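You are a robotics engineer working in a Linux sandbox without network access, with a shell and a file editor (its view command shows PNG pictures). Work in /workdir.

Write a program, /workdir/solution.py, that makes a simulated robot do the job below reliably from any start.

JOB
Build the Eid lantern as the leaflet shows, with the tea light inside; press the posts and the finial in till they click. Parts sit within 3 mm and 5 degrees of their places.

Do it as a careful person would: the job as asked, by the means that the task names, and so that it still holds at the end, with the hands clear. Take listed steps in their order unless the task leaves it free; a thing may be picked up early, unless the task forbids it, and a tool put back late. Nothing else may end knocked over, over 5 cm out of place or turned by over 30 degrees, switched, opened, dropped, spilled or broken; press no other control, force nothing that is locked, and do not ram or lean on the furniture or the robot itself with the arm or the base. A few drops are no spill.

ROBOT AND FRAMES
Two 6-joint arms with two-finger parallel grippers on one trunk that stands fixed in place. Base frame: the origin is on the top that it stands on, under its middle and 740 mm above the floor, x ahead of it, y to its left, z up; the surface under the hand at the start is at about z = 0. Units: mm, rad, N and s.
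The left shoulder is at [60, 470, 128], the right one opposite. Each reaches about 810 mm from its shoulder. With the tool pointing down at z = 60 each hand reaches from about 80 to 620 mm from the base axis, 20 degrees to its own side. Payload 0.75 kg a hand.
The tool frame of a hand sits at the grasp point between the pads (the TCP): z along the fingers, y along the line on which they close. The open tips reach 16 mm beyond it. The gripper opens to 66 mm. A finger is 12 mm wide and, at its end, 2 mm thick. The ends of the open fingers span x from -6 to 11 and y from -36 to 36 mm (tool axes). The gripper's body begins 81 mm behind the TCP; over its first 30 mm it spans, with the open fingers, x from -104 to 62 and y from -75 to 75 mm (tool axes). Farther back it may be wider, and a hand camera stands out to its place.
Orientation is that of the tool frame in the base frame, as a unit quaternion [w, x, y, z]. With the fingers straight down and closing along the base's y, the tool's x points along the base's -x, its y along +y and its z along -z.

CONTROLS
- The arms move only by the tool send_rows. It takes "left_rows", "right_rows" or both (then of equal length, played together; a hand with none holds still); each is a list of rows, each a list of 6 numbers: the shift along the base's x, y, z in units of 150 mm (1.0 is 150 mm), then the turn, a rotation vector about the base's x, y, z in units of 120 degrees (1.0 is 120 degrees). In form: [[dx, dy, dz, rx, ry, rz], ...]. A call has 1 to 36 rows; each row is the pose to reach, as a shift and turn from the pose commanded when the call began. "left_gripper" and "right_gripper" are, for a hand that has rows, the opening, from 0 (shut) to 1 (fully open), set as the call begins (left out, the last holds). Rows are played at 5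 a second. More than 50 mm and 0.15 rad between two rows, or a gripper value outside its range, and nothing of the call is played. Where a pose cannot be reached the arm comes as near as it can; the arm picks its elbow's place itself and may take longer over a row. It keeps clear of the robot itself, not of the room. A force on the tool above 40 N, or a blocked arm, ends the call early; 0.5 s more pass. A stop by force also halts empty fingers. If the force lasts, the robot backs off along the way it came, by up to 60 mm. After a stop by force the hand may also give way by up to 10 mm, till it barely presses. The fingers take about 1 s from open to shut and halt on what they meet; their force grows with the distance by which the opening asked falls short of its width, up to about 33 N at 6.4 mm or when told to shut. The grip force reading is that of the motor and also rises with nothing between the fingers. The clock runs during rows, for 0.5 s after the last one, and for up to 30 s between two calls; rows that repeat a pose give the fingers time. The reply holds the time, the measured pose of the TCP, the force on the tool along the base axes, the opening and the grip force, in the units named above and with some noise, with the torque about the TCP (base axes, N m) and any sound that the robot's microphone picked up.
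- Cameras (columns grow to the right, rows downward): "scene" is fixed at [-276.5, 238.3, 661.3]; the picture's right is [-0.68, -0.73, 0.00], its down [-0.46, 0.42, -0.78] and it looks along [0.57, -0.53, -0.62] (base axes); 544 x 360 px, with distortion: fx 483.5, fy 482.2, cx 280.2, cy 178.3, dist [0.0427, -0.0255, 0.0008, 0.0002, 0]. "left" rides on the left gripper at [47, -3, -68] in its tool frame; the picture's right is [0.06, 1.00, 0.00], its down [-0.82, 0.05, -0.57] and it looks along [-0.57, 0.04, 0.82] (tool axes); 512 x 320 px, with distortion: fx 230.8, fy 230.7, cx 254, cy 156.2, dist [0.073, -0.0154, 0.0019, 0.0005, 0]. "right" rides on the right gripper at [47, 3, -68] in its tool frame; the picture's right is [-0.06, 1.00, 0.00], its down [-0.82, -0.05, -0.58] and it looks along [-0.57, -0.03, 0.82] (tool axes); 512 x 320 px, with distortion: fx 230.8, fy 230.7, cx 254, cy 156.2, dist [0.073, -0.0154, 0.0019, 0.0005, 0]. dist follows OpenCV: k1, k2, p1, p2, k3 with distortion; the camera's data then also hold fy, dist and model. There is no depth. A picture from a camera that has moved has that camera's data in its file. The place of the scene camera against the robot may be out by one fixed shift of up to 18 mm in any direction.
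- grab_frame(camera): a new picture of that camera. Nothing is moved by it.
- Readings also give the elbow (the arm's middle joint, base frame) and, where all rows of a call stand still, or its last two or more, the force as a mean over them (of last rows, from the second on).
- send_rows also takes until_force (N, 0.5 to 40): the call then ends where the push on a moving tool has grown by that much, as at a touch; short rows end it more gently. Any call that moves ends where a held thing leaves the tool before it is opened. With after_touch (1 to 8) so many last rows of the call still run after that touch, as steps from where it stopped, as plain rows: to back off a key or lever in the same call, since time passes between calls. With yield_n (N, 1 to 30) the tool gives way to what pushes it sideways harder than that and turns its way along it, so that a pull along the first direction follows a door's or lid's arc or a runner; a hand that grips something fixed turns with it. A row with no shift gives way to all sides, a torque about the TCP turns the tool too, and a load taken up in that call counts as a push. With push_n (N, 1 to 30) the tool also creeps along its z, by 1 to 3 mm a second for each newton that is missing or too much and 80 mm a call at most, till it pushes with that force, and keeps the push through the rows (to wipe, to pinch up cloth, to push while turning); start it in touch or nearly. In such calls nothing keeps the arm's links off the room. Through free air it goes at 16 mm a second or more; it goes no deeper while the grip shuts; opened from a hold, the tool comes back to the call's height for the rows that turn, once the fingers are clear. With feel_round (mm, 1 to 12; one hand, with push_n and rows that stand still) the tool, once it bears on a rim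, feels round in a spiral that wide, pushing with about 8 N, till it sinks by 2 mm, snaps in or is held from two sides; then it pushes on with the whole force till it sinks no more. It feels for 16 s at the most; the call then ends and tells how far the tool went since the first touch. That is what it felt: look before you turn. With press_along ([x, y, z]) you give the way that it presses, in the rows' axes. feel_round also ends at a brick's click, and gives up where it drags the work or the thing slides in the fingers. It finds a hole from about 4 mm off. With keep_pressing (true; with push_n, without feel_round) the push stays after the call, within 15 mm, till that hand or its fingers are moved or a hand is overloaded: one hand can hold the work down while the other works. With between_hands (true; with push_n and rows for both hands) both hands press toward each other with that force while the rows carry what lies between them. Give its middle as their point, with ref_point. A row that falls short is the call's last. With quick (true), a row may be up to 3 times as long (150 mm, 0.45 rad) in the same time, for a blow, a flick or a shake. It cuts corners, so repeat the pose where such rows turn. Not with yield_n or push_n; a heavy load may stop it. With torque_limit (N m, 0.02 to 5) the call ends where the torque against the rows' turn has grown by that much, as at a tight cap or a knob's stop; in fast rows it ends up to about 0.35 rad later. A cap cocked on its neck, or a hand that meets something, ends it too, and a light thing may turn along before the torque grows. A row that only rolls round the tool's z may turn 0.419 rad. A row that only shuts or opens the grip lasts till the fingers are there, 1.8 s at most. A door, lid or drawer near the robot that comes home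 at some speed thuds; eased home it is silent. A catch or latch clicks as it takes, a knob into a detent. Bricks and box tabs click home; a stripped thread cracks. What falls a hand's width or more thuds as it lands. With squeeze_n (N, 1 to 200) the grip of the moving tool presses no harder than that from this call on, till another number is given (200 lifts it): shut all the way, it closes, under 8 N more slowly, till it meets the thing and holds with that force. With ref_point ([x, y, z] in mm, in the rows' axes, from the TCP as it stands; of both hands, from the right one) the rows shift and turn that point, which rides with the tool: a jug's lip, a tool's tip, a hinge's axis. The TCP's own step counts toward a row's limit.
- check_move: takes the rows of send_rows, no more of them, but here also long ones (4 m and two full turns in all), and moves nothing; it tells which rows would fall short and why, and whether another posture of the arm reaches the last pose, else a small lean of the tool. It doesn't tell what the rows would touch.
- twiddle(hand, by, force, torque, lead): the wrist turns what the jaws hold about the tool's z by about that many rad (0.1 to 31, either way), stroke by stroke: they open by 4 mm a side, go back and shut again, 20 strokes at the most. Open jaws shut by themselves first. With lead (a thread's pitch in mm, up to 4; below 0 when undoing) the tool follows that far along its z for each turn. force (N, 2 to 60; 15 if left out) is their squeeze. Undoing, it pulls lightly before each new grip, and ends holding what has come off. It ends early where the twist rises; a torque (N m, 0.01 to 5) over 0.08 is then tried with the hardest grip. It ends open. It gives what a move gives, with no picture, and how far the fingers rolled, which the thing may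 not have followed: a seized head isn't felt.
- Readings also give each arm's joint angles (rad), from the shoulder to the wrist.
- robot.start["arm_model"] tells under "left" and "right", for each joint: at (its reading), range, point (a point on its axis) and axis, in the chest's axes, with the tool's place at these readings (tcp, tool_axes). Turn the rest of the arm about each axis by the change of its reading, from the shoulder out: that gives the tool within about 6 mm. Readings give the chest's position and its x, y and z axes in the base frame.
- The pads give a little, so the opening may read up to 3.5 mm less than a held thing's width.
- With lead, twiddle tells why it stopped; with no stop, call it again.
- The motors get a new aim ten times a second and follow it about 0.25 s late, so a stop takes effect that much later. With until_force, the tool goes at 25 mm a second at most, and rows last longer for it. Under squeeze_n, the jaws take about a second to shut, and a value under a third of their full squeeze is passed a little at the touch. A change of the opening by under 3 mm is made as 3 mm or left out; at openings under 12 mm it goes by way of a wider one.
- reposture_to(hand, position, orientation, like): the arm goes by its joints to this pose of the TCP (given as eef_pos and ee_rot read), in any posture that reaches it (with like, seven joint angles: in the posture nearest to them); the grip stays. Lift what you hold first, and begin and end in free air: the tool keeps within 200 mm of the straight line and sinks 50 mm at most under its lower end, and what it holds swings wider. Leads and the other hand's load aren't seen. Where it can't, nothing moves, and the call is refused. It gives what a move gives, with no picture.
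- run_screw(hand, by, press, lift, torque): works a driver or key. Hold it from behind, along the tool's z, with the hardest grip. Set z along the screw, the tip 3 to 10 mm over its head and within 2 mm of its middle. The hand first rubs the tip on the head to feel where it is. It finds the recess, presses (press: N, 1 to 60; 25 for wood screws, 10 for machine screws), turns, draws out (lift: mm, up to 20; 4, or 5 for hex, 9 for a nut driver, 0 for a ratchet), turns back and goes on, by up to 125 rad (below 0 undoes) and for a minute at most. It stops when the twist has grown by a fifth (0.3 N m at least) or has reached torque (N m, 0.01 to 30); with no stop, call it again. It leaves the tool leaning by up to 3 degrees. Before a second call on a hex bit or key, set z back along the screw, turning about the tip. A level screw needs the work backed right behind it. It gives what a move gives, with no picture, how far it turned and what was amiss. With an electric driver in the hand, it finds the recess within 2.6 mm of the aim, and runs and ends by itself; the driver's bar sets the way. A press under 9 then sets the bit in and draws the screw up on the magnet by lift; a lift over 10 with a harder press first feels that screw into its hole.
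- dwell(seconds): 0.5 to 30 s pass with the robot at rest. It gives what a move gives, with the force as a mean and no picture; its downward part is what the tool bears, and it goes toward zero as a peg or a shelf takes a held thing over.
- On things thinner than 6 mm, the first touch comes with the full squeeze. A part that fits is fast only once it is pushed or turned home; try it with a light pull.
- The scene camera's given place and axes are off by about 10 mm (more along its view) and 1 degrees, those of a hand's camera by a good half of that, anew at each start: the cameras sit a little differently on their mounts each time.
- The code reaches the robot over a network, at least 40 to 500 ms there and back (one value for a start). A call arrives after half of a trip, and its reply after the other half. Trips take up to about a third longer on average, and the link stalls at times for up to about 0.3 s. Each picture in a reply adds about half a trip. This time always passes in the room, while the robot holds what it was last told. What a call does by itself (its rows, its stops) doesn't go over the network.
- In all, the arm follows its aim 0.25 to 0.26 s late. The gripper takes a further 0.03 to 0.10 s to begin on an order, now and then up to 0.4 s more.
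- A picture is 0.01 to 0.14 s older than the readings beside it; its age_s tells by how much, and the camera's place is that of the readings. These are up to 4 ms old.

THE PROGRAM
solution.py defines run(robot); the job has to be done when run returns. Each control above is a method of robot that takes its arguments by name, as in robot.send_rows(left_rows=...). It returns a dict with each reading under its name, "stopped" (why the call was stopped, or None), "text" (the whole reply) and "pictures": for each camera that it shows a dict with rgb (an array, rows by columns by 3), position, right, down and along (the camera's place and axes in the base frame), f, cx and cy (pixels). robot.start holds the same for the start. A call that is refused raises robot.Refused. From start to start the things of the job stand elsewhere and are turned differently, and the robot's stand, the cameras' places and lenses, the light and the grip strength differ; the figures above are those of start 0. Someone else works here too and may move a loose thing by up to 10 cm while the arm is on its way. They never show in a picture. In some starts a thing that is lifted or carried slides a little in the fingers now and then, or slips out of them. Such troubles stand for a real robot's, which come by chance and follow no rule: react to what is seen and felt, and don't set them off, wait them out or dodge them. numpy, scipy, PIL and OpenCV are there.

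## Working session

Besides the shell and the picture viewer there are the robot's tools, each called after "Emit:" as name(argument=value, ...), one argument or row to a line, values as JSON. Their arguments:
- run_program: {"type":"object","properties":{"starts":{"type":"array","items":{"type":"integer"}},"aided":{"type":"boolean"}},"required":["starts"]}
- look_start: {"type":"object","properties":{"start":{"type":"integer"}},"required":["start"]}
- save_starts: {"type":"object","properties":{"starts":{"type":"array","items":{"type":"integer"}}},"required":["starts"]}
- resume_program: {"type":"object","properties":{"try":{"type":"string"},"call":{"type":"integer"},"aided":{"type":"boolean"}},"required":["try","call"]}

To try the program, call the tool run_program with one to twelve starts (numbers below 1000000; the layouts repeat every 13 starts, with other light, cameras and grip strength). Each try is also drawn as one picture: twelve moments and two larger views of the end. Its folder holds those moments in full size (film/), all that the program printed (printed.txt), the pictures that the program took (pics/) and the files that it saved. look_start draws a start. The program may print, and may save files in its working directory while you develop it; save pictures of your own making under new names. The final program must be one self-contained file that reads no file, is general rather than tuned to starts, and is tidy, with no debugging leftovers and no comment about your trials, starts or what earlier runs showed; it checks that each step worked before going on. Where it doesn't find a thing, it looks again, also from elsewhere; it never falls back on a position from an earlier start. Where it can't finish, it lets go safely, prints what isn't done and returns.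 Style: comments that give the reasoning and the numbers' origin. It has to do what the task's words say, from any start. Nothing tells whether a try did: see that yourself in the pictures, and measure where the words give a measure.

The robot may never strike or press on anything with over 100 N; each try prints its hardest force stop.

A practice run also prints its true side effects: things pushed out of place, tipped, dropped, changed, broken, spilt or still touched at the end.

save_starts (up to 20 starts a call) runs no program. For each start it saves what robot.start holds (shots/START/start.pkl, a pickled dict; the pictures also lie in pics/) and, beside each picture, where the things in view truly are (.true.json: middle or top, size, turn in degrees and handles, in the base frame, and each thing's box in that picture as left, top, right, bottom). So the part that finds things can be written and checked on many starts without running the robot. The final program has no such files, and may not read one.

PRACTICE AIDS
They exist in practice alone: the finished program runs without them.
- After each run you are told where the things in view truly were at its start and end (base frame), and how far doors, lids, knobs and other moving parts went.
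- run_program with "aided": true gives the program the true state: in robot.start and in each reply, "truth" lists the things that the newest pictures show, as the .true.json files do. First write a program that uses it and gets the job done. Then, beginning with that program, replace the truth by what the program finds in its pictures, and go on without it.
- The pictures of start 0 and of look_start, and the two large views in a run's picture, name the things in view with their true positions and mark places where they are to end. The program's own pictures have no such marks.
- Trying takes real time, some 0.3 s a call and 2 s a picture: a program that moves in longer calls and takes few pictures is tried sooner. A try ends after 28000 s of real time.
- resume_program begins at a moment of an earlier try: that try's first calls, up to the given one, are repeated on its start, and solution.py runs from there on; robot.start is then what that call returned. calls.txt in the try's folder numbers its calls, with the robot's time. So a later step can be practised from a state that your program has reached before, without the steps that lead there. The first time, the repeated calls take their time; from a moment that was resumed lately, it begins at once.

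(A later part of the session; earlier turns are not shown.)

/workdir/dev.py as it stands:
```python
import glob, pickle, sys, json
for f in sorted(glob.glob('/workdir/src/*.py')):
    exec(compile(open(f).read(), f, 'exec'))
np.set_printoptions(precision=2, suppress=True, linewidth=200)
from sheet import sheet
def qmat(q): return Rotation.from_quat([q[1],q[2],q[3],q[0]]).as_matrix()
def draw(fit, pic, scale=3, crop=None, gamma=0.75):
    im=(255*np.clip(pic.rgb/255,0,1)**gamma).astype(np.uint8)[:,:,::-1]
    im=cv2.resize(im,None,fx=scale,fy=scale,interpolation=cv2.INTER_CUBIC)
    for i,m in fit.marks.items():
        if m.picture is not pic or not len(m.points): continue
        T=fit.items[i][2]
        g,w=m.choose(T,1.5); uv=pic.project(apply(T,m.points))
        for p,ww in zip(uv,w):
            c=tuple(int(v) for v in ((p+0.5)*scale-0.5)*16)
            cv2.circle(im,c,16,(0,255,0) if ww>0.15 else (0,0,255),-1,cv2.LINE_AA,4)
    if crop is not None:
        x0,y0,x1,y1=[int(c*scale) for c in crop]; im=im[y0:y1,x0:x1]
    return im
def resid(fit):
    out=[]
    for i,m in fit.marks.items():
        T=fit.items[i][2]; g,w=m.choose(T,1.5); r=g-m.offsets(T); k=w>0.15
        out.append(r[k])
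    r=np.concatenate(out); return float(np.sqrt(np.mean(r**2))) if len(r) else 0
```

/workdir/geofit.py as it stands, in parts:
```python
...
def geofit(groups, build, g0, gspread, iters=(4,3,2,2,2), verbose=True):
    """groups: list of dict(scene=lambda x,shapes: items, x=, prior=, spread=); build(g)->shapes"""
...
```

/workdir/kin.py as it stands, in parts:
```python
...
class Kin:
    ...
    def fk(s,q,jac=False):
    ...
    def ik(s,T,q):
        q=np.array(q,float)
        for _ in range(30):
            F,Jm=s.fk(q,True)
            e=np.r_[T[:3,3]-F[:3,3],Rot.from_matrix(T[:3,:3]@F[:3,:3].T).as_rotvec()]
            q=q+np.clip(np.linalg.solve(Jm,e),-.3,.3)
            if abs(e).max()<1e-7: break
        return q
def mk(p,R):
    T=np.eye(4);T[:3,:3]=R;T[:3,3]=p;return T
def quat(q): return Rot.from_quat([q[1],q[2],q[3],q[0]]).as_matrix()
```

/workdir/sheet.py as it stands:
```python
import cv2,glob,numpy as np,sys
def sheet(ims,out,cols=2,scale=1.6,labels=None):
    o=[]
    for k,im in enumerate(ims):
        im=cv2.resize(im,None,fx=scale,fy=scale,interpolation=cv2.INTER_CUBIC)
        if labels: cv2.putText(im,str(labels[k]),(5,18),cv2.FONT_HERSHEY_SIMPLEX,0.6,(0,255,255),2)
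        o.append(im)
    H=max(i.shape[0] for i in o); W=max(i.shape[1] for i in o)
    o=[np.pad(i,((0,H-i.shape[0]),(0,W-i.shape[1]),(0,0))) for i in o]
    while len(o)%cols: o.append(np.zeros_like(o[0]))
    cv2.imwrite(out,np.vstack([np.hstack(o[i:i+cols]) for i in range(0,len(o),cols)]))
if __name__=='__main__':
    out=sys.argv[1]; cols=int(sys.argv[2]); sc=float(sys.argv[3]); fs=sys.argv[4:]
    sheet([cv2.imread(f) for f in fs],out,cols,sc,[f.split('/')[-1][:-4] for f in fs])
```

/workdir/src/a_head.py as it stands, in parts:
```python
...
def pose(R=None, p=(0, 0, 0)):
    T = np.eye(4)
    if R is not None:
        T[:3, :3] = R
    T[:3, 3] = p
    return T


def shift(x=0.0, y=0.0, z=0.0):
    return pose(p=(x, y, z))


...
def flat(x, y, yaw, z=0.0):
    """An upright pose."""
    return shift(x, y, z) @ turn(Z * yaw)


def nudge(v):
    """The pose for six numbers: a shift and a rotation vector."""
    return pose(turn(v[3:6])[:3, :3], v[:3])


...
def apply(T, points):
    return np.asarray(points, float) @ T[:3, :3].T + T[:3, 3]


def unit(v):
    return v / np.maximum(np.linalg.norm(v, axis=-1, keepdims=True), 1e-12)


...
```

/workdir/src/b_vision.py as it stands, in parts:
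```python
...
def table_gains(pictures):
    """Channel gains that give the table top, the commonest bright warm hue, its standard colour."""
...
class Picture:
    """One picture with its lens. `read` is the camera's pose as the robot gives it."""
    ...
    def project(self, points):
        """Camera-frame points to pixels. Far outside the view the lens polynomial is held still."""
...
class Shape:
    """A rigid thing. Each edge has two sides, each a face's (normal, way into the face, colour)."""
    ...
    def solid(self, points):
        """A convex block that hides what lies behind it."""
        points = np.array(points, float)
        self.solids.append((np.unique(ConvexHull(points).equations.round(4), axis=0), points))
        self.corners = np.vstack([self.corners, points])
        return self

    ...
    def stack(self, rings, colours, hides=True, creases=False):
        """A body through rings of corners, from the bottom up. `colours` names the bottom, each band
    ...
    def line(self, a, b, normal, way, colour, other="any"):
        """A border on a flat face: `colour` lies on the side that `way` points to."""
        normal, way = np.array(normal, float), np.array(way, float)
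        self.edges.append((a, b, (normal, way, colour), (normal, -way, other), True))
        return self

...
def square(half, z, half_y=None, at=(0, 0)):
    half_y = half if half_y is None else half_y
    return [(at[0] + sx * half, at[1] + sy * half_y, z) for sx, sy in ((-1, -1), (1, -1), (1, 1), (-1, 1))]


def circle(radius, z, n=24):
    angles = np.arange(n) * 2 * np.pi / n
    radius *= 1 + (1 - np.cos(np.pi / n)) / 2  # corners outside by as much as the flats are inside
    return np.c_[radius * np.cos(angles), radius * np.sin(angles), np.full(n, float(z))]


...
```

View /workdir/tmp/a.png

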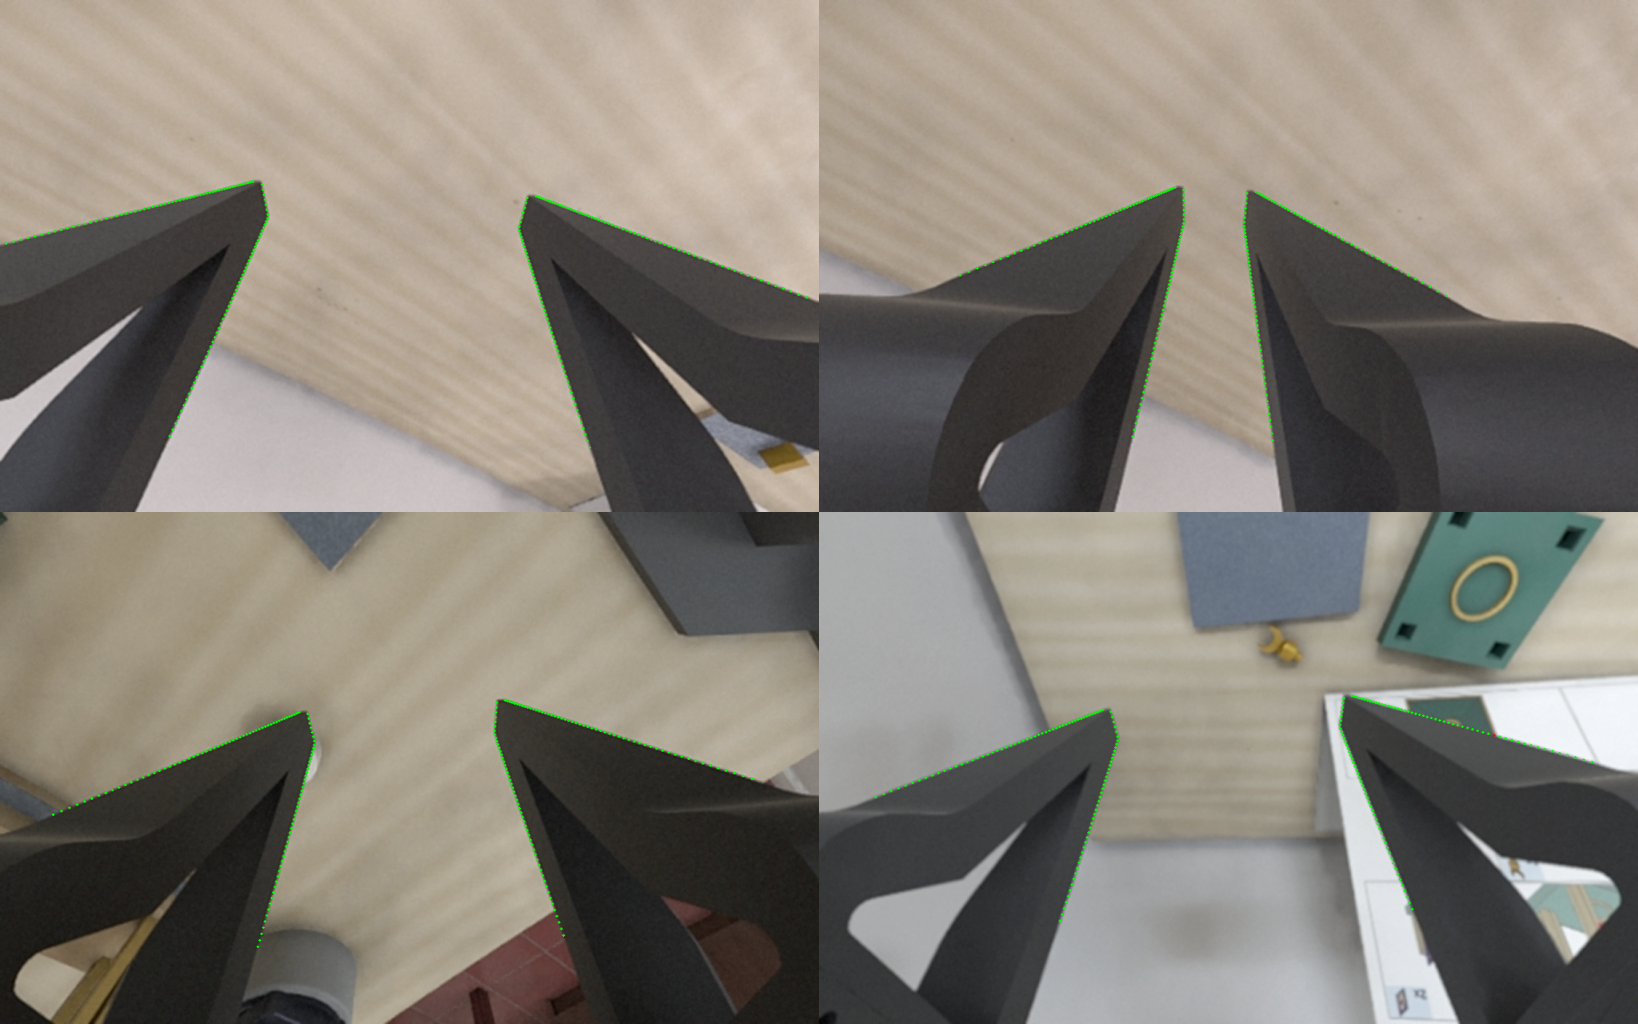

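```bash
cd /workdir; cat > src/c_shapes.py <<'EOF'


# ---------------------------------------------------------------- the things (mm, measured in close-up pictures)

def finger_shape(side):
    """One finger in the tool frame, with its tip's inner face on y = 0: a wedge and its wide root."""
    def points(*p):
        return np.array(p, float) * (1, side, 1)
    near, far, outer = points((9.1, -0.2, 12.9), (-0.8, -0.2, 12.9), (9.1, 1.6, 12.9))
    outer_back, far_back = points((18.6, 22.6, -35), (-18.3, 4.7, -35))
    shape = Shape().line(outer, outer_back, (1, 0, -0.3), -side * Y, "black")
    shape.line(far, far_back, (0, -side, -0.3), X, "black").line(near, far, (0, -side, -0.3), -Z, "black")
    shape.solid(points((9, 0, 12.8), (-0.7, 0, 12.8), (9, 1.5, 12.8), (-0.7, 1.5, 12.8),
                       (19.5, 5.3, -40), (19.5, 24.6, -40), (-30, 8.3, -68), (-30, 34, -68)))
    return shape.solid(points(*[(x, y, z) for x, z in ((19.5, -40), (25, -44), (27, -54), (22, -66), (0, -66))
                                for y in (6, 27)]))


FINGERS = [(side, finger_shape(side)) for side in (1, -1)]
FINGERTIP = np.array([4.2, 0, 12.9])


def fingers_in(picture, camera_in_tool, opening, wanted=False):
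    return [(picture, shape, inv(camera_in_tool) @ shift(y=side * opening / 2), wanted) for side, shape in FINGERS]


def find_mount(pictures, nominal):
    """The camera's true place on the hand, from the outline of the fully open fingers."""
    def scene(x):
        return [item for p in pictures for item in fingers_in(p, nominal @ nudge(x), 66.0, True)]
    fits = [Fit(scene, [0, 0, ahead, 0, 0, 0], [4, 4, 9] + [0.5 * DEG] * 3, (30, 20, 12, 6, 3, 2), np.zeros(6))
            for ahead in (0, -14, 14)]
    best = max(fits, key=lambda f: min(f.found.values()))
    return nominal @ nudge(best.x), min(best.found.values())
EOF
cat > m_base.py <<'EOF'
from geofit import *
s,log,pics=pickle.load(open('runs/005_start0/log.pkl','rb'))
L4=pickle.load(open('runs/004_start0/log.pkl','rb'))
recs=[(r,g) for r,g in L4[:6]]+[L4[7]]+[(l[4],g) for t,l,g in pics[12:]]
gains=table_gains([g['pictures']['right']['rgb'] for r,g in recs[:4]]); print(gains)
PP=[Picture(g['pictures']['right'],gains) for r,g in recs]
TT=[pose(qmat(r['right_ee_rot']),r['right_eef_pos']) for r,g in recs]
Ms=np.array([six(inv(T)@p.read) for T,p in zip(TT,PP)]); print(Ms.mean(0),Ms.std(0)*[1,1,1,1e3,1e3,1e3])
M0=nudge(Ms.mean(0)); M,q=find_mount(PP[:3],M0); print(six(inv(M0)@M),q)
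def build(g):
    h,sp,sh,ro,ri,rh=g
    S=Shape().stack([square(57,0),square(57,h)],[None,'green','green'])
    for sx in (1,-1):
        for sy in (1,-1):
            c=np.array(square(sh,h,at=(sx*sp,sy*sp)))
            for a,b in zip(c,np.roll(c,-1,0)): S.line(a,b,Z,-np.cross(Z,unit(b-a)),'green')
    S.stack([circle(ro,h),circle(ro,rh),circle(ri,rh),circle(ri,h)],[None,'gold','gold','gold',None],hides=False)
    return [S]
B=flat(360,-145,-20*DEG); groups=[]
for p,T in zip(PP,TT):
    W=p.read@inv(M0)@M
    def scene(x,S,p=p,W=W): return [(p,S[0],inv(W@nudge(x))@B,True)]+fingers_in(p,M,66)
    groups.append(dict(scene=scene,x=np.zeros(6),prior=np.zeros(6),spread=[10]*3+[.05]*3,first=(30,20,12,8,4),p=p,W=W))
g=geofit(groups,build,[18,41,7,23,20,22],[3]*6,iters=(4,4,3,2,2,2))
out=[]
for G,(r,_) in zip(groups,recs):
    f=G['fit']; Tr=G['p'].read@inv(M0); Tt=G['W']@nudge(G['x'])@inv(M); d=gap(Tr,Tt)
    print(np.array(r['right_joint angles'])[[0,1,3,4,5,6]],d[:3],d[3:]/DEG,'%.2f %.2f %d'%(resid(f),f.found[0],f.count[0]),np.sqrt(np.diag(f.cov))[3:]/DEG)
    out.append((r,Tr,Tt,f.cov,G['W']@nudge(G['x']),f.found[0],f.count[0]))
pickle.dump((s,M,out),open('tmp/kin0.pkl','wb'))
sheet([draw(groups[k]['fit'],groups[k]['p'],3,(100,0,440,200)) for k in (1,2,3,7)],'tmp/a.png',2,0.8)
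EOF
time python3 m_base.py
```

```text
[1.26 1.24 1.22]
[ 46.91   2.55 -68.52  -0.47  -0.5    1.58] [0.27 0.27 0.16 1.18 1.11 0.67]
[ 1.64 -0.57 -8.53  0.   -0.    0.  ] 0.9912280701754386
[18.79 41.55  6.77 23.08 19.8  22.86] rms 0.33
[18.82 41.8   6.9  23.09 19.81 22.84] rms 0.24
[18.81 41.96  7.02 23.09 19.82 22.83] rms 0.21
[18.8  42.03  7.08 23.09 19.82 22.81] rms 0.19
[18.8  42.06  7.11 23.09 19.82 22.8 ] rms 0.18
[18.79 42.08  7.12 23.09 19.82 22.8 ] rms 0.18
sd [1.37 0.03 0.03 0.03 0.04 1.38]
[0.8  0.33 1.39 0.   1.43 0.8 ] [-2.24 -2.37 -0.12] [ 2.06  2.22 -1.81] 0.19 0.94 259 [0.3  0.27 0.16]
[0.8  0.37 1.52 0.   1.25 0.8 ] [-1.44 -2.79 -0.13] [ 2.06  2.31 -2.28] 0.19 0.94 302 [0.16 0.16 0.1 ]
[ 0.8   0.39  1.59 -0.01  1.15  1.15] [-1.22 -3.12 -0.11] [ 1.98  2.36 -2.62] 0.21 0.90 299 [0.12 0.12 0.08]
[ 0.85  0.14  1.93 -0.07  0.75  0.19] [ 0.71 -4.09 -0.98] [ 2.11  2.43 -2.76] 0.22 0.95 307 [0.11 0.12 0.07]
[ 0.89  0.72  1.   -0.1   1.75 -0.32] [-1.99 -3.48 -0.58] [ 1.8   2.77 -1.97] 0.22 0.93 311 [0.21 0.19 0.07]
[ 0.65  0.05  2.15  0.7   0.54 -1.12] [ 4.46 -2.18  2.88] [ 2.54  2.27 -2.77] 0.17 0.89 289 [0.09 0.1  0.1 ]
[ 0.59  0.24  1.88  0.02  1.04 -0.93] [-1.28 -1.17 -0.08] [ 2.26  2.07 -2.82] 0.28 0.96 179 [0.15 0.15 0.13]
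[ 0.78  0.48  1.14 -0.06  1.8  -0.29] [-2.39 -2.9  -0.54] [ 2.22  2.54 -1.6 ] 0.19 0.97 262 [0.31 0.41 0.14]
[ 0.78  0.5   0.81 -0.05  1.89 -1.21] [-0.75 -2.62 -0.27] [ 1.95  2.94 -0.59] 0.14 0.97 186 [0.56 0.48 0.25]
[ 0.88  0.74  0.37 -0.19  2.18 -1.08] [ 0.67 -2.78 -1.76] [ 1.37  2.86 -0.1 ] 0.19 0.96 228 [0.64 0.57 0.26]
[ 1.02  0.21  1.42 -0.31  1.53  1.32] [-2.41 -5.21 -3.18] [ 1.66  2.48 -1.61] 0.17 0.96 186 [0.32 0.29 0.24]
[0.57 0.21 1.32 0.13 1.66 1.33] [-4.5   0.04  1.39] [ 2.09  1.17 -1.17] 0.18 0.96 140 [1.14 0.71 0.37]
[ 0.95 -0.17  1.71 -0.28  1.34  0.59] [-2.75 -4.07 -3.79] [ 2.23  2.67 -1.23] 0.14 0.98 161 [0.37 0.39 0.26]
[ 0.76  0.26  1.47 -0.    1.41 -0.67] [-2.02 -2.36 -0.59] [ 2.61  2.73 -1.84] 0.20 0.97 258 [0.24 0.27 0.16]
[ 0.77  0.32  1.05 -0.07  1.75  0.59] [-4.43 -1.12 -1.25] [ 1.87  1.6  -0.78] 0.21 0.99 140 [0.81 0.66 0.41]
[ 0.78  0.32  1.18 -0.02  1.68 -0.24] [-2.54 -2.43 -0.1 ] [ 2.38  2.45 -1.22] 0.16 0.96 218 [0.41 0.44 0.24]
[ 0.78  0.42  1.   -0.07  1.76 -1.32] [-0.93 -2.28 -0.88] [ 2.03  3.01 -0.89] 0.18 0.97 208 [0.51 0.42 0.23]
[ 0.83  0.35  1.02 -0.06  1.85 -0.93] [-2.53 -2.29 -0.55] [ 1.95  2.68 -0.82] 0.17 0.94 225 [0.63 0.52 0.27]
[ 0.81  0.45  0.87 -0.07  1.84  1.15] [-1.93 -1.37 -0.92] [ 1.43  2.06 -0.68] 0.18 0.99 155 [0.78 0.55 0.36]
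[0.77 0.42 1.26 0.03 1.58 0.29] [-1.78 -2.19  0.35] [ 2.27  2.36 -1.66] 0.18 0.95 274 [0.32 0.28 0.14]
[ 0.88  0.47  0.8  -0.04  1.98 -0.5 ] [-1.25 -3.4  -0.35] [ 1.92  2.77 -0.44] 0.18 0.97 204 [0.63 0.63 0.32]
[ 0.67 -0.08  1.83  0.12  1.09 -0.59] [-0.83 -1.63  0.28] [ 2.92  2.51 -1.7 ] 0.17 0.97 212 [0.23 0.26 0.24]
[ 0.79  0.16  1.24 -0.08  1.62  0.24] [-2.77 -2.06 -0.97] [ 2.21  2.29 -0.89] 0.13 0.99 169 [0.57 0.5  0.32]
[ 0.75  0.18  1.39  0.04  1.5  -0.9 ] [-2.35 -2.08  0.13] [ 2.52  2.7  -1.34] 0.18 0.97 211 [0.38 0.37 0.23]
[ 0.56  0.09  1.39  0.15  1.54 -1.  ] [-0.96 -0.69  2.08] [ 2.76  2.47 -0.93] 0.16 0.97 149 [0.47 0.41 0.3 ]
[ 0.48  0.37  1.42  0.38  1.36 -1.8 ] [-0.03 -0.19  4.03] [ 2.75  2.28 -1.83] 0.18 0.91 203 [0.22 0.2  0.14]
[ 0.92  0.54  0.7  -0.12  1.96 -1.44] [-1.52 -2.29 -1.11] [ 1.25  2.89 -0.4 ] 0.14 0.95 195 [0.71 0.56 0.31]
[ 0.78  0.6   0.64 -0.    1.99  0.04] [-0.42 -1.62 -0.29] [ 1.64  2.5  -0.35] 0.23 0.97 177 [0.82 0.57 0.32]
[ 0.7   0.22  1.18 -0.01  1.71 -0.22] [-2.45 -2.08 -0.52] [ 2.54  2.31 -0.89] 0.15 0.96 184 [0.48 0.5  0.32]
[ 0.74  0.72  0.47 -0.07  2.15 -0.46] [ 0.31 -3.   -0.28] [ 1.93  2.46 -0.24] 0.21 0.99 218 [0.53 0.45 0.23]
[ 0.92 -0.03  1.93 -0.14  0.93  0.14] [-0.89 -4.06 -1.49] [ 2.17  2.72 -2.25] 0.17 0.92 211 [0.21 0.2  0.13]
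real	0m6.004s
user	0m5.701s
sys	0m0.233s
```

View /workdir/tmp/a.png

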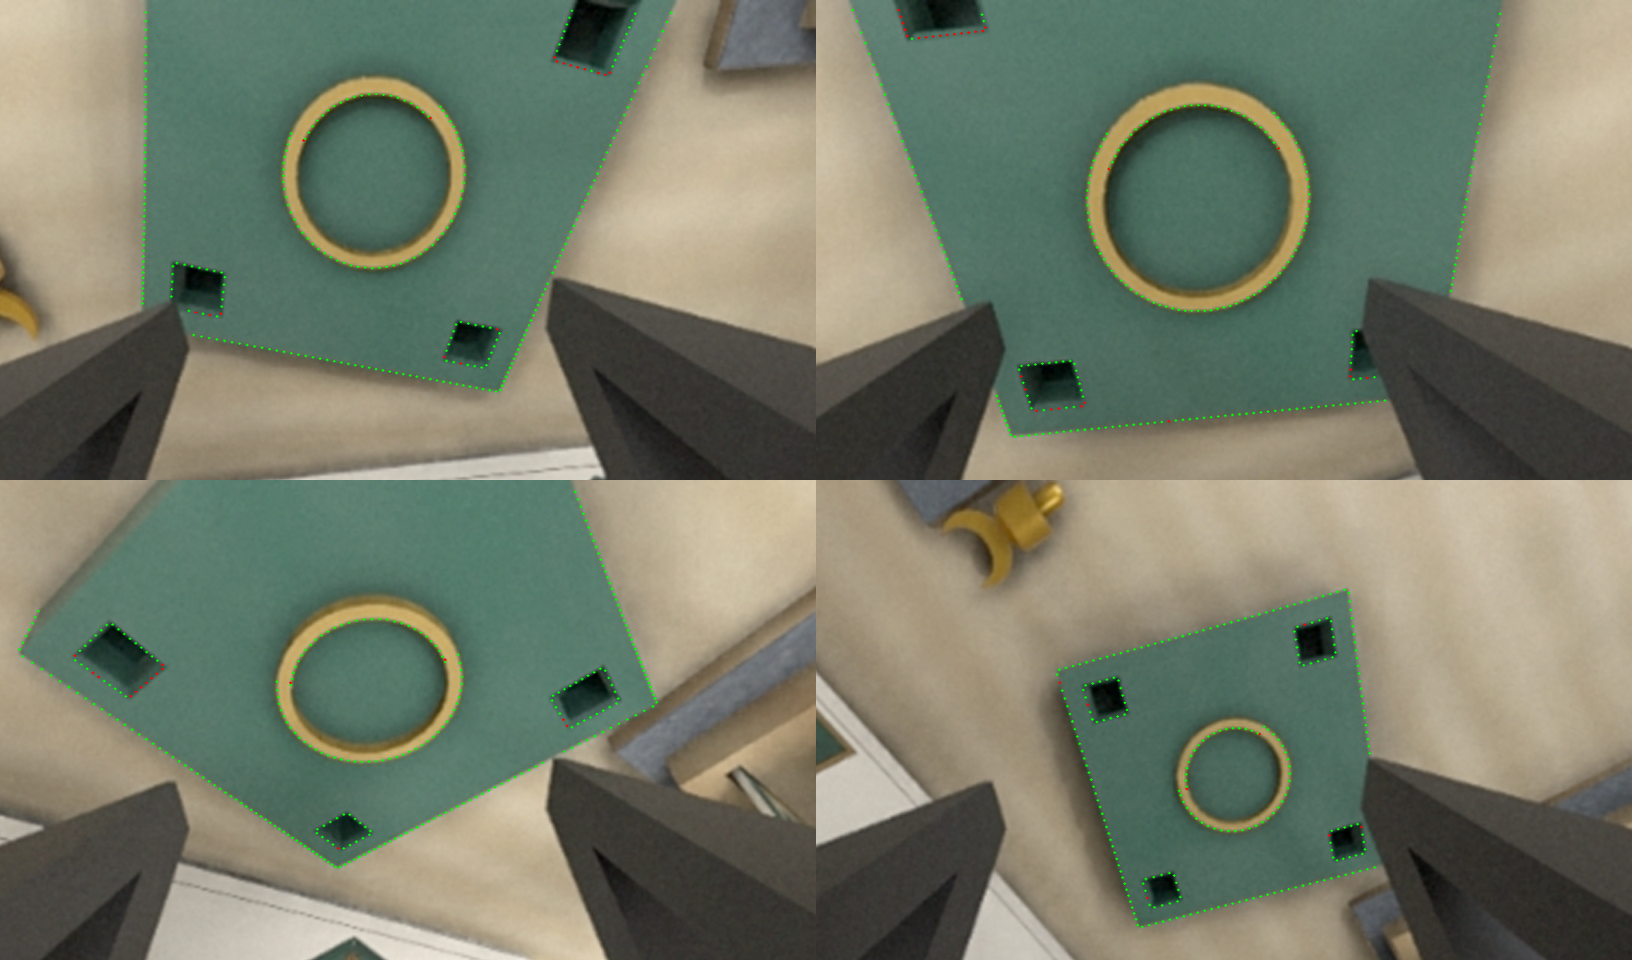

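```bash
cd /workdir; cat > m_kin.py <<'EOF'
from dev import *
from kin import Kin,J
from scipy.optimize import least_squares
s,M,out=pickle.load(open('tmp/kin0.pkl','rb'))
K=Kin(s,'right')
qs=[K.ik(Tr,np.array(r['right_joint angles'])[J]) for r,Tr,*_ in out]
B=flat(360,-145,-20*DEG)
def grav(q):
    T,Jm=K.fk(q,True); c=T[:3,3]-100*T[:3,2]
    v=Jm[:3]+np.cross(Jm[3:].T,c-T[:3,3]).T
    return -v[2]/300
def res(x,mode,full=False):
    R=[];D=[]
    W=flat(360+x[6],-145+x[7],-20*DEG+x[8],x[9])@inv(B)
    for q,(r,Tr,Tt,cov,C,_,_) in zip(qs,out):
        dq=x[:6]+(x[16:22]*grav(q) if mode>1 else 0)
        P=K.fk(q+dq)@nudge(x[10:16]*(mode>0))@M
        e=six(inv(W@C)@P); D.append(gap(W@C@inv(M),P@inv(M)))
        R.append(np.linalg.solve(np.linalg.cholesky(cov*0.15+np.diag([.1]*3+[.0005]*3)**2),e))
    if full: return np.array(D)
    return np.r_[np.concatenate(R),x/np.array([.05]*6+[.5,.5,.01,1]+[2]*3+[.01]*3+[.03]*6)]
for mode in (0,1,2):
    o=least_squares(res,np.zeros(22),args=(mode,)); D=res(o.x,mode,True)
    print(mode,'chi',np.sqrt(2*o.cost/len(out)/6),'dq',o.x[:6]/DEG,'base',o.x[6:10],'tool',o.x[10:13],o.x[13:16]/DEG,'sag',o.x[16:]/DEG,'\n rms',D.std(0)*[1,1,1,57,57,57])
print(D[:12]*[1,1,1,57,57,57])
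EOF
python3 m_kin.py
```

```text
0 chi 2.9703287504646756 dq [-1.39 -0.09 -0.19  3.24  0.6   0.64] base [ 1.14  1.33 -0.01  1.72] tool [0. 0. 0.] [0. 0. 0.] sag [0. 0. 0. 0. 0. 0.] 
 rms [0.91 0.79 0.26 0.26 0.34 0.09]
1 chi 1.1970004834506138 dq [-1.39 -0.15  0.08  3.16  0.47  0.48] base [ 1.    1.16 -0.01 -1.14] tool [-0.4  -0.19  2.24] [-0.22 -0.23  0.02] sag [0. 0. 0. 0. 0. 0.] 
 rms [0.81 0.77 0.24 0.22 0.19 0.06]
2 chi 1.111865854836983 dq [-1.41 -0.73  0.57  3.17  0.5   0.51] base [ 0.21  0.32 -0.01 -0.13] tool [-0.35 -0.17  1.91] [-0.22 -0.23  0.02] sag [ 0.    0.24 -0.28  0.07 -0.07 -0.  ] 
 rms [0.76 0.71 0.23 0.2  0.19 0.06]
[[ 0.29 -0.07  0.07  0.05  0.07 -0.02]
 [-0.07  0.11  0.04 -0.04 -0.09 -0.08]
 [-0.17  0.08 -0.08 -0.14 -0.27 -0.01]
 [ 0.05 -0.28  0.02 -0.1  -0.04 -0.05]
 [-0.02  0.04  0.06 -0.01 -0.09  0.01]
 [-0.04 -0.17 -0.   -0.09 -0.08  0.01]
 [-0.15  0.06  0.1   0.01 -0.04 -0.19]
 [ 0.04  0.37  0.27 -0.08 -0.04  0.01]
 [-0.98  0.04 -0.24  0.03 -0.21  0.  ]
 [-0.78 -1.14  0.29  0.27 -0.19  0.  ]
 [-0.01  0.06 -0.12 -0.06  0.04  0.01]
 [ 2.31 -0.96  0.03  0.32  0.57 -0.01]]
```

```bash
cd /workdir; python3 - <<'EOF'
import pickle,numpy as np
from kin import *
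import cv2
np.set_printoptions(precision=1,suppress=True,linewidth=200)
s,log,pics=pickle.load(open('runs/005_start0/log.pkl','rb'))
K=Kin(s,'right')
A=[]
for tag,h,p,R,r in log:
    if not tag.startswith('ax'): continue
    q=np.array(r['right_joint angles'])[J]
    qc=K.ik(mk(p,R),q); qm=K.ik(mk(r['right_eef_pos'],quat(r['right_ee_rot'])),q)
    A.append((qc,qm,q))
A=np.array(A)*1000
try:
    import matplotlib; matplotlib.use('Agg'); import matplotlib.pyplot as plt
    f,ax=plt.subplots(2,3,figsize=(16,9))
    for j,a in enumerate(ax.flat): a.plot(A[:,0,j],A[:,1,j]-A[:,0,j],'.-'); a.set_title(str(j))
    plt.tight_layout(); plt.savefig('tmp/a.png',dpi=80)
except Exception as e: print(e)
print((A[:,2]-A[:,1]).std(0))
EOF
```

```text
No module named 'matplotlib'
[0.6 0.8 1.1 0.8 1.1 0.8]
```

```bash
cd /workdir; cat > plot.py <<'EOF'
import cv2,numpy as np
COL=[(200,60,0),(0,0,220),(0,150,0),(150,0,150),(0,140,200),(90,90,90)]
def panel(series,title='',W=500,H=300,dots=False):
    im=np.full((H,W,3),255,np.uint8)
    xs=np.concatenate([s[0] for s in series]); ys=np.concatenate([s[1] for s in series])
    x0,x1,y0,y1=xs.min(),xs.max()+1e-9,ys.min(),ys.max()+1e-9
    f=lambda x,y:(int(45+(x-x0)/(x1-x0)*(W-55)),int(H-20-(y-y0)/(y1-y0)*(H-40)))
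    for y in np.linspace(y0,y1,5):
        cv2.line(im,f(x0,y),f(x1,y),(225,)*3); cv2.putText(im,'%.1f'%y,(2,f(x0,y)[1]+4),0,0.4,(0,0,0))
    for x in np.linspace(x0,x1,5): cv2.putText(im,'%.1f'%x,(f(x,y0)[0]-25,H-4),0,0.4,(0,0,0))
    for k,(x,y) in enumerate(series):
        P=[f(a,b) for a,b in zip(x,y)]
        if not dots:
            for a,b in zip(P,P[1:]): cv2.line(im,a,b,COL[k%6],1,cv2.LINE_AA)
        for a in P: cv2.circle(im,a,2,COL[k%6],-1)
    cv2.putText(im,title,(60,14),0,0.5,(0,0,0)); return im
def save(panels,out,cols=3):
    while len(panels)%cols: panels.append(np.full_like(panels[0],255))
    cv2.imwrite(out,np.vstack([np.hstack(panels[i:i+cols]) for i in range(0,len(panels),cols)]))
EOF
python3 - <<'EOF'
import pickle,numpy as np
from kin import *
from plot import *
s,log,pics=pickle.load(open('runs/005_start0/log.pkl','rb'))
K=Kin(s,'right')
A=[]
for tag,h,p,R,r in log:
    if not tag.startswith('ax'): continue
    q=np.array(r['right_joint angles'])[J]
    qc=K.ik(mk(p,R),q); qm=K.ik(mk(r['right_eef_pos'],quat(r['right_ee_rot'])),q)
    A.append((qc,qm,q))
A=np.array(A)*1000
save([panel([(A[k:k+22,0,j],A[k:k+22,1,j]-A[k:k+22,0,j]) for k in (0,21,42)],f'joint {j}: err vs cmd') for j in range(6)],'tmp/a.png')
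EOF
```

```text
(no output)
```

View /workdir/tmp/a.png

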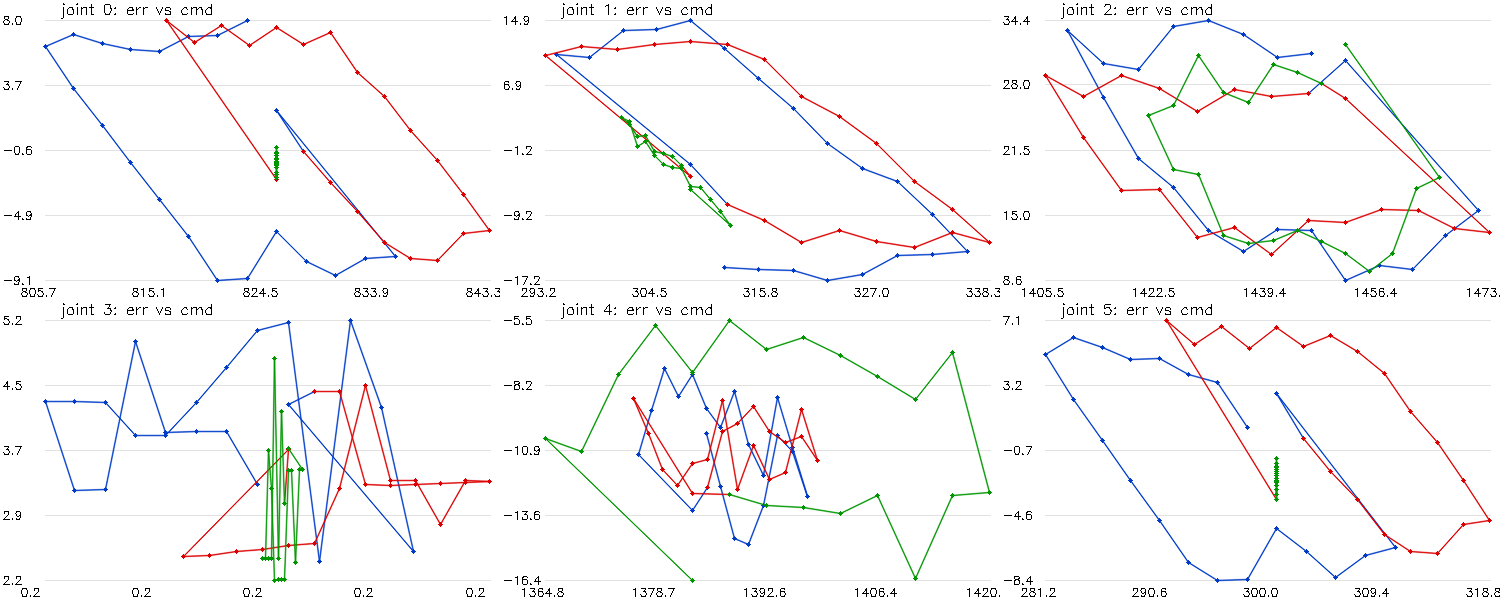

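```bash
cd /workdir; cat > m_common.py <<'EOF'
from geofit import *
from kin import Kin,J
s0,M,_=pickle.load(open('tmp/kin0.pkl','rb'))
K=Kin(s0,'right')
L4=pickle.load(open('runs/004_start0/log.pkl','rb'))
gains=np.array([1.26,1.24,1.22])
M0=nudge(np.array([46.91,2.55,-68.52,0,0,0]))
PP=[Picture(g['pictures']['right'],gains) for r,g in L4]
TT=[pose(qmat(r['right_ee_rot']),r['right_eef_pos']) for r,g in L4]
dq=np.array([-1.39,-0.15,0.08,3.16,0.47,0.48])*DEG
tw=nudge(np.r_[-0.4,-0.19,2.24,np.array([-0.22,-0.23,0.02])*DEG])
CC=[shift(-1,-1.16,1.14-0.8)@K.fk(K.ik(T,np.array(r['right_joint angles'])[J])+dq)@tw@M for T,(r,g) in zip(TT,L4)]
def ortho(i,T,ext,res=4,grid=10):
    x0,x1,y0,y1=ext; xs=np.arange(x0,x1,1/res); ys=np.arange(y1,y0,-1/res)
    P=np.stack([*np.meshgrid(xs,ys),np.zeros((len(ys),len(xs)))],-1)
    uv=PP[i].project(apply(inv(CC[i])@T,P)).astype(np.float32)
    im=cv2.remap(PP[i].rgb,uv,None,cv2.INTER_CUBIC); im=(255*np.clip(im/255,0,1)**.75).astype(np.uint8)[:,:,::-1].copy()
    for x in range(int(np.ceil(x0/grid))*grid,x1,grid):
        for y in range(int(np.ceil(y0/grid))*grid,y1,grid):
            cv2.circle(im,(int((x-x0)*res),int((y1-y)*res)),1,(0,0,255) if x and y else (255,0,0),-1)
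        if x%(2*grid)==0: cv2.putText(im,str(x),(int((x-x0)*res)-8,im.shape[0]-3),0,0.4,(0,255,255))
    for y in range(int(np.ceil(y0/grid/2))*grid*2,y1,2*grid): cv2.putText(im,str(y),(0,int((y1-y)*res)+4),0,0.4,(0,255,255))
    return im
EOF
python3 - <<'EOF'
from m_common import *
R=flat(218,17,-94*DEG)
e=(-75,75,-145,145)
sheet([ortho(16,R@shift(z=21),e,3),ortho(16,R@shift(z=8),e,3),ortho(18,R@shift(z=21),e,3),ortho(20,R@shift(z=21),e,3)],'tmp/a.png',4,1)
F=flat(378,-266,-3*DEG,9); Rf=flat(304,-445,-145*DEG)
sheet([ortho(6,F,(-32,32,-20,20),10,5),ortho(7,F,(-32,32,-20,20),10,5),ortho(8,F,(-32,32,-20,20),10,5),ortho(16,R@shift(28,-40,121),(-32,32,-20,20),10,5),ortho(17,R@shift(28,-95,121),(-32,32,-20,20),10,5),ortho(11,Rf@shift(z=68),(-32,32,-20,20),10,5)],'tmp/b.png',3,1)
EOF
```

```text
(no output)
```

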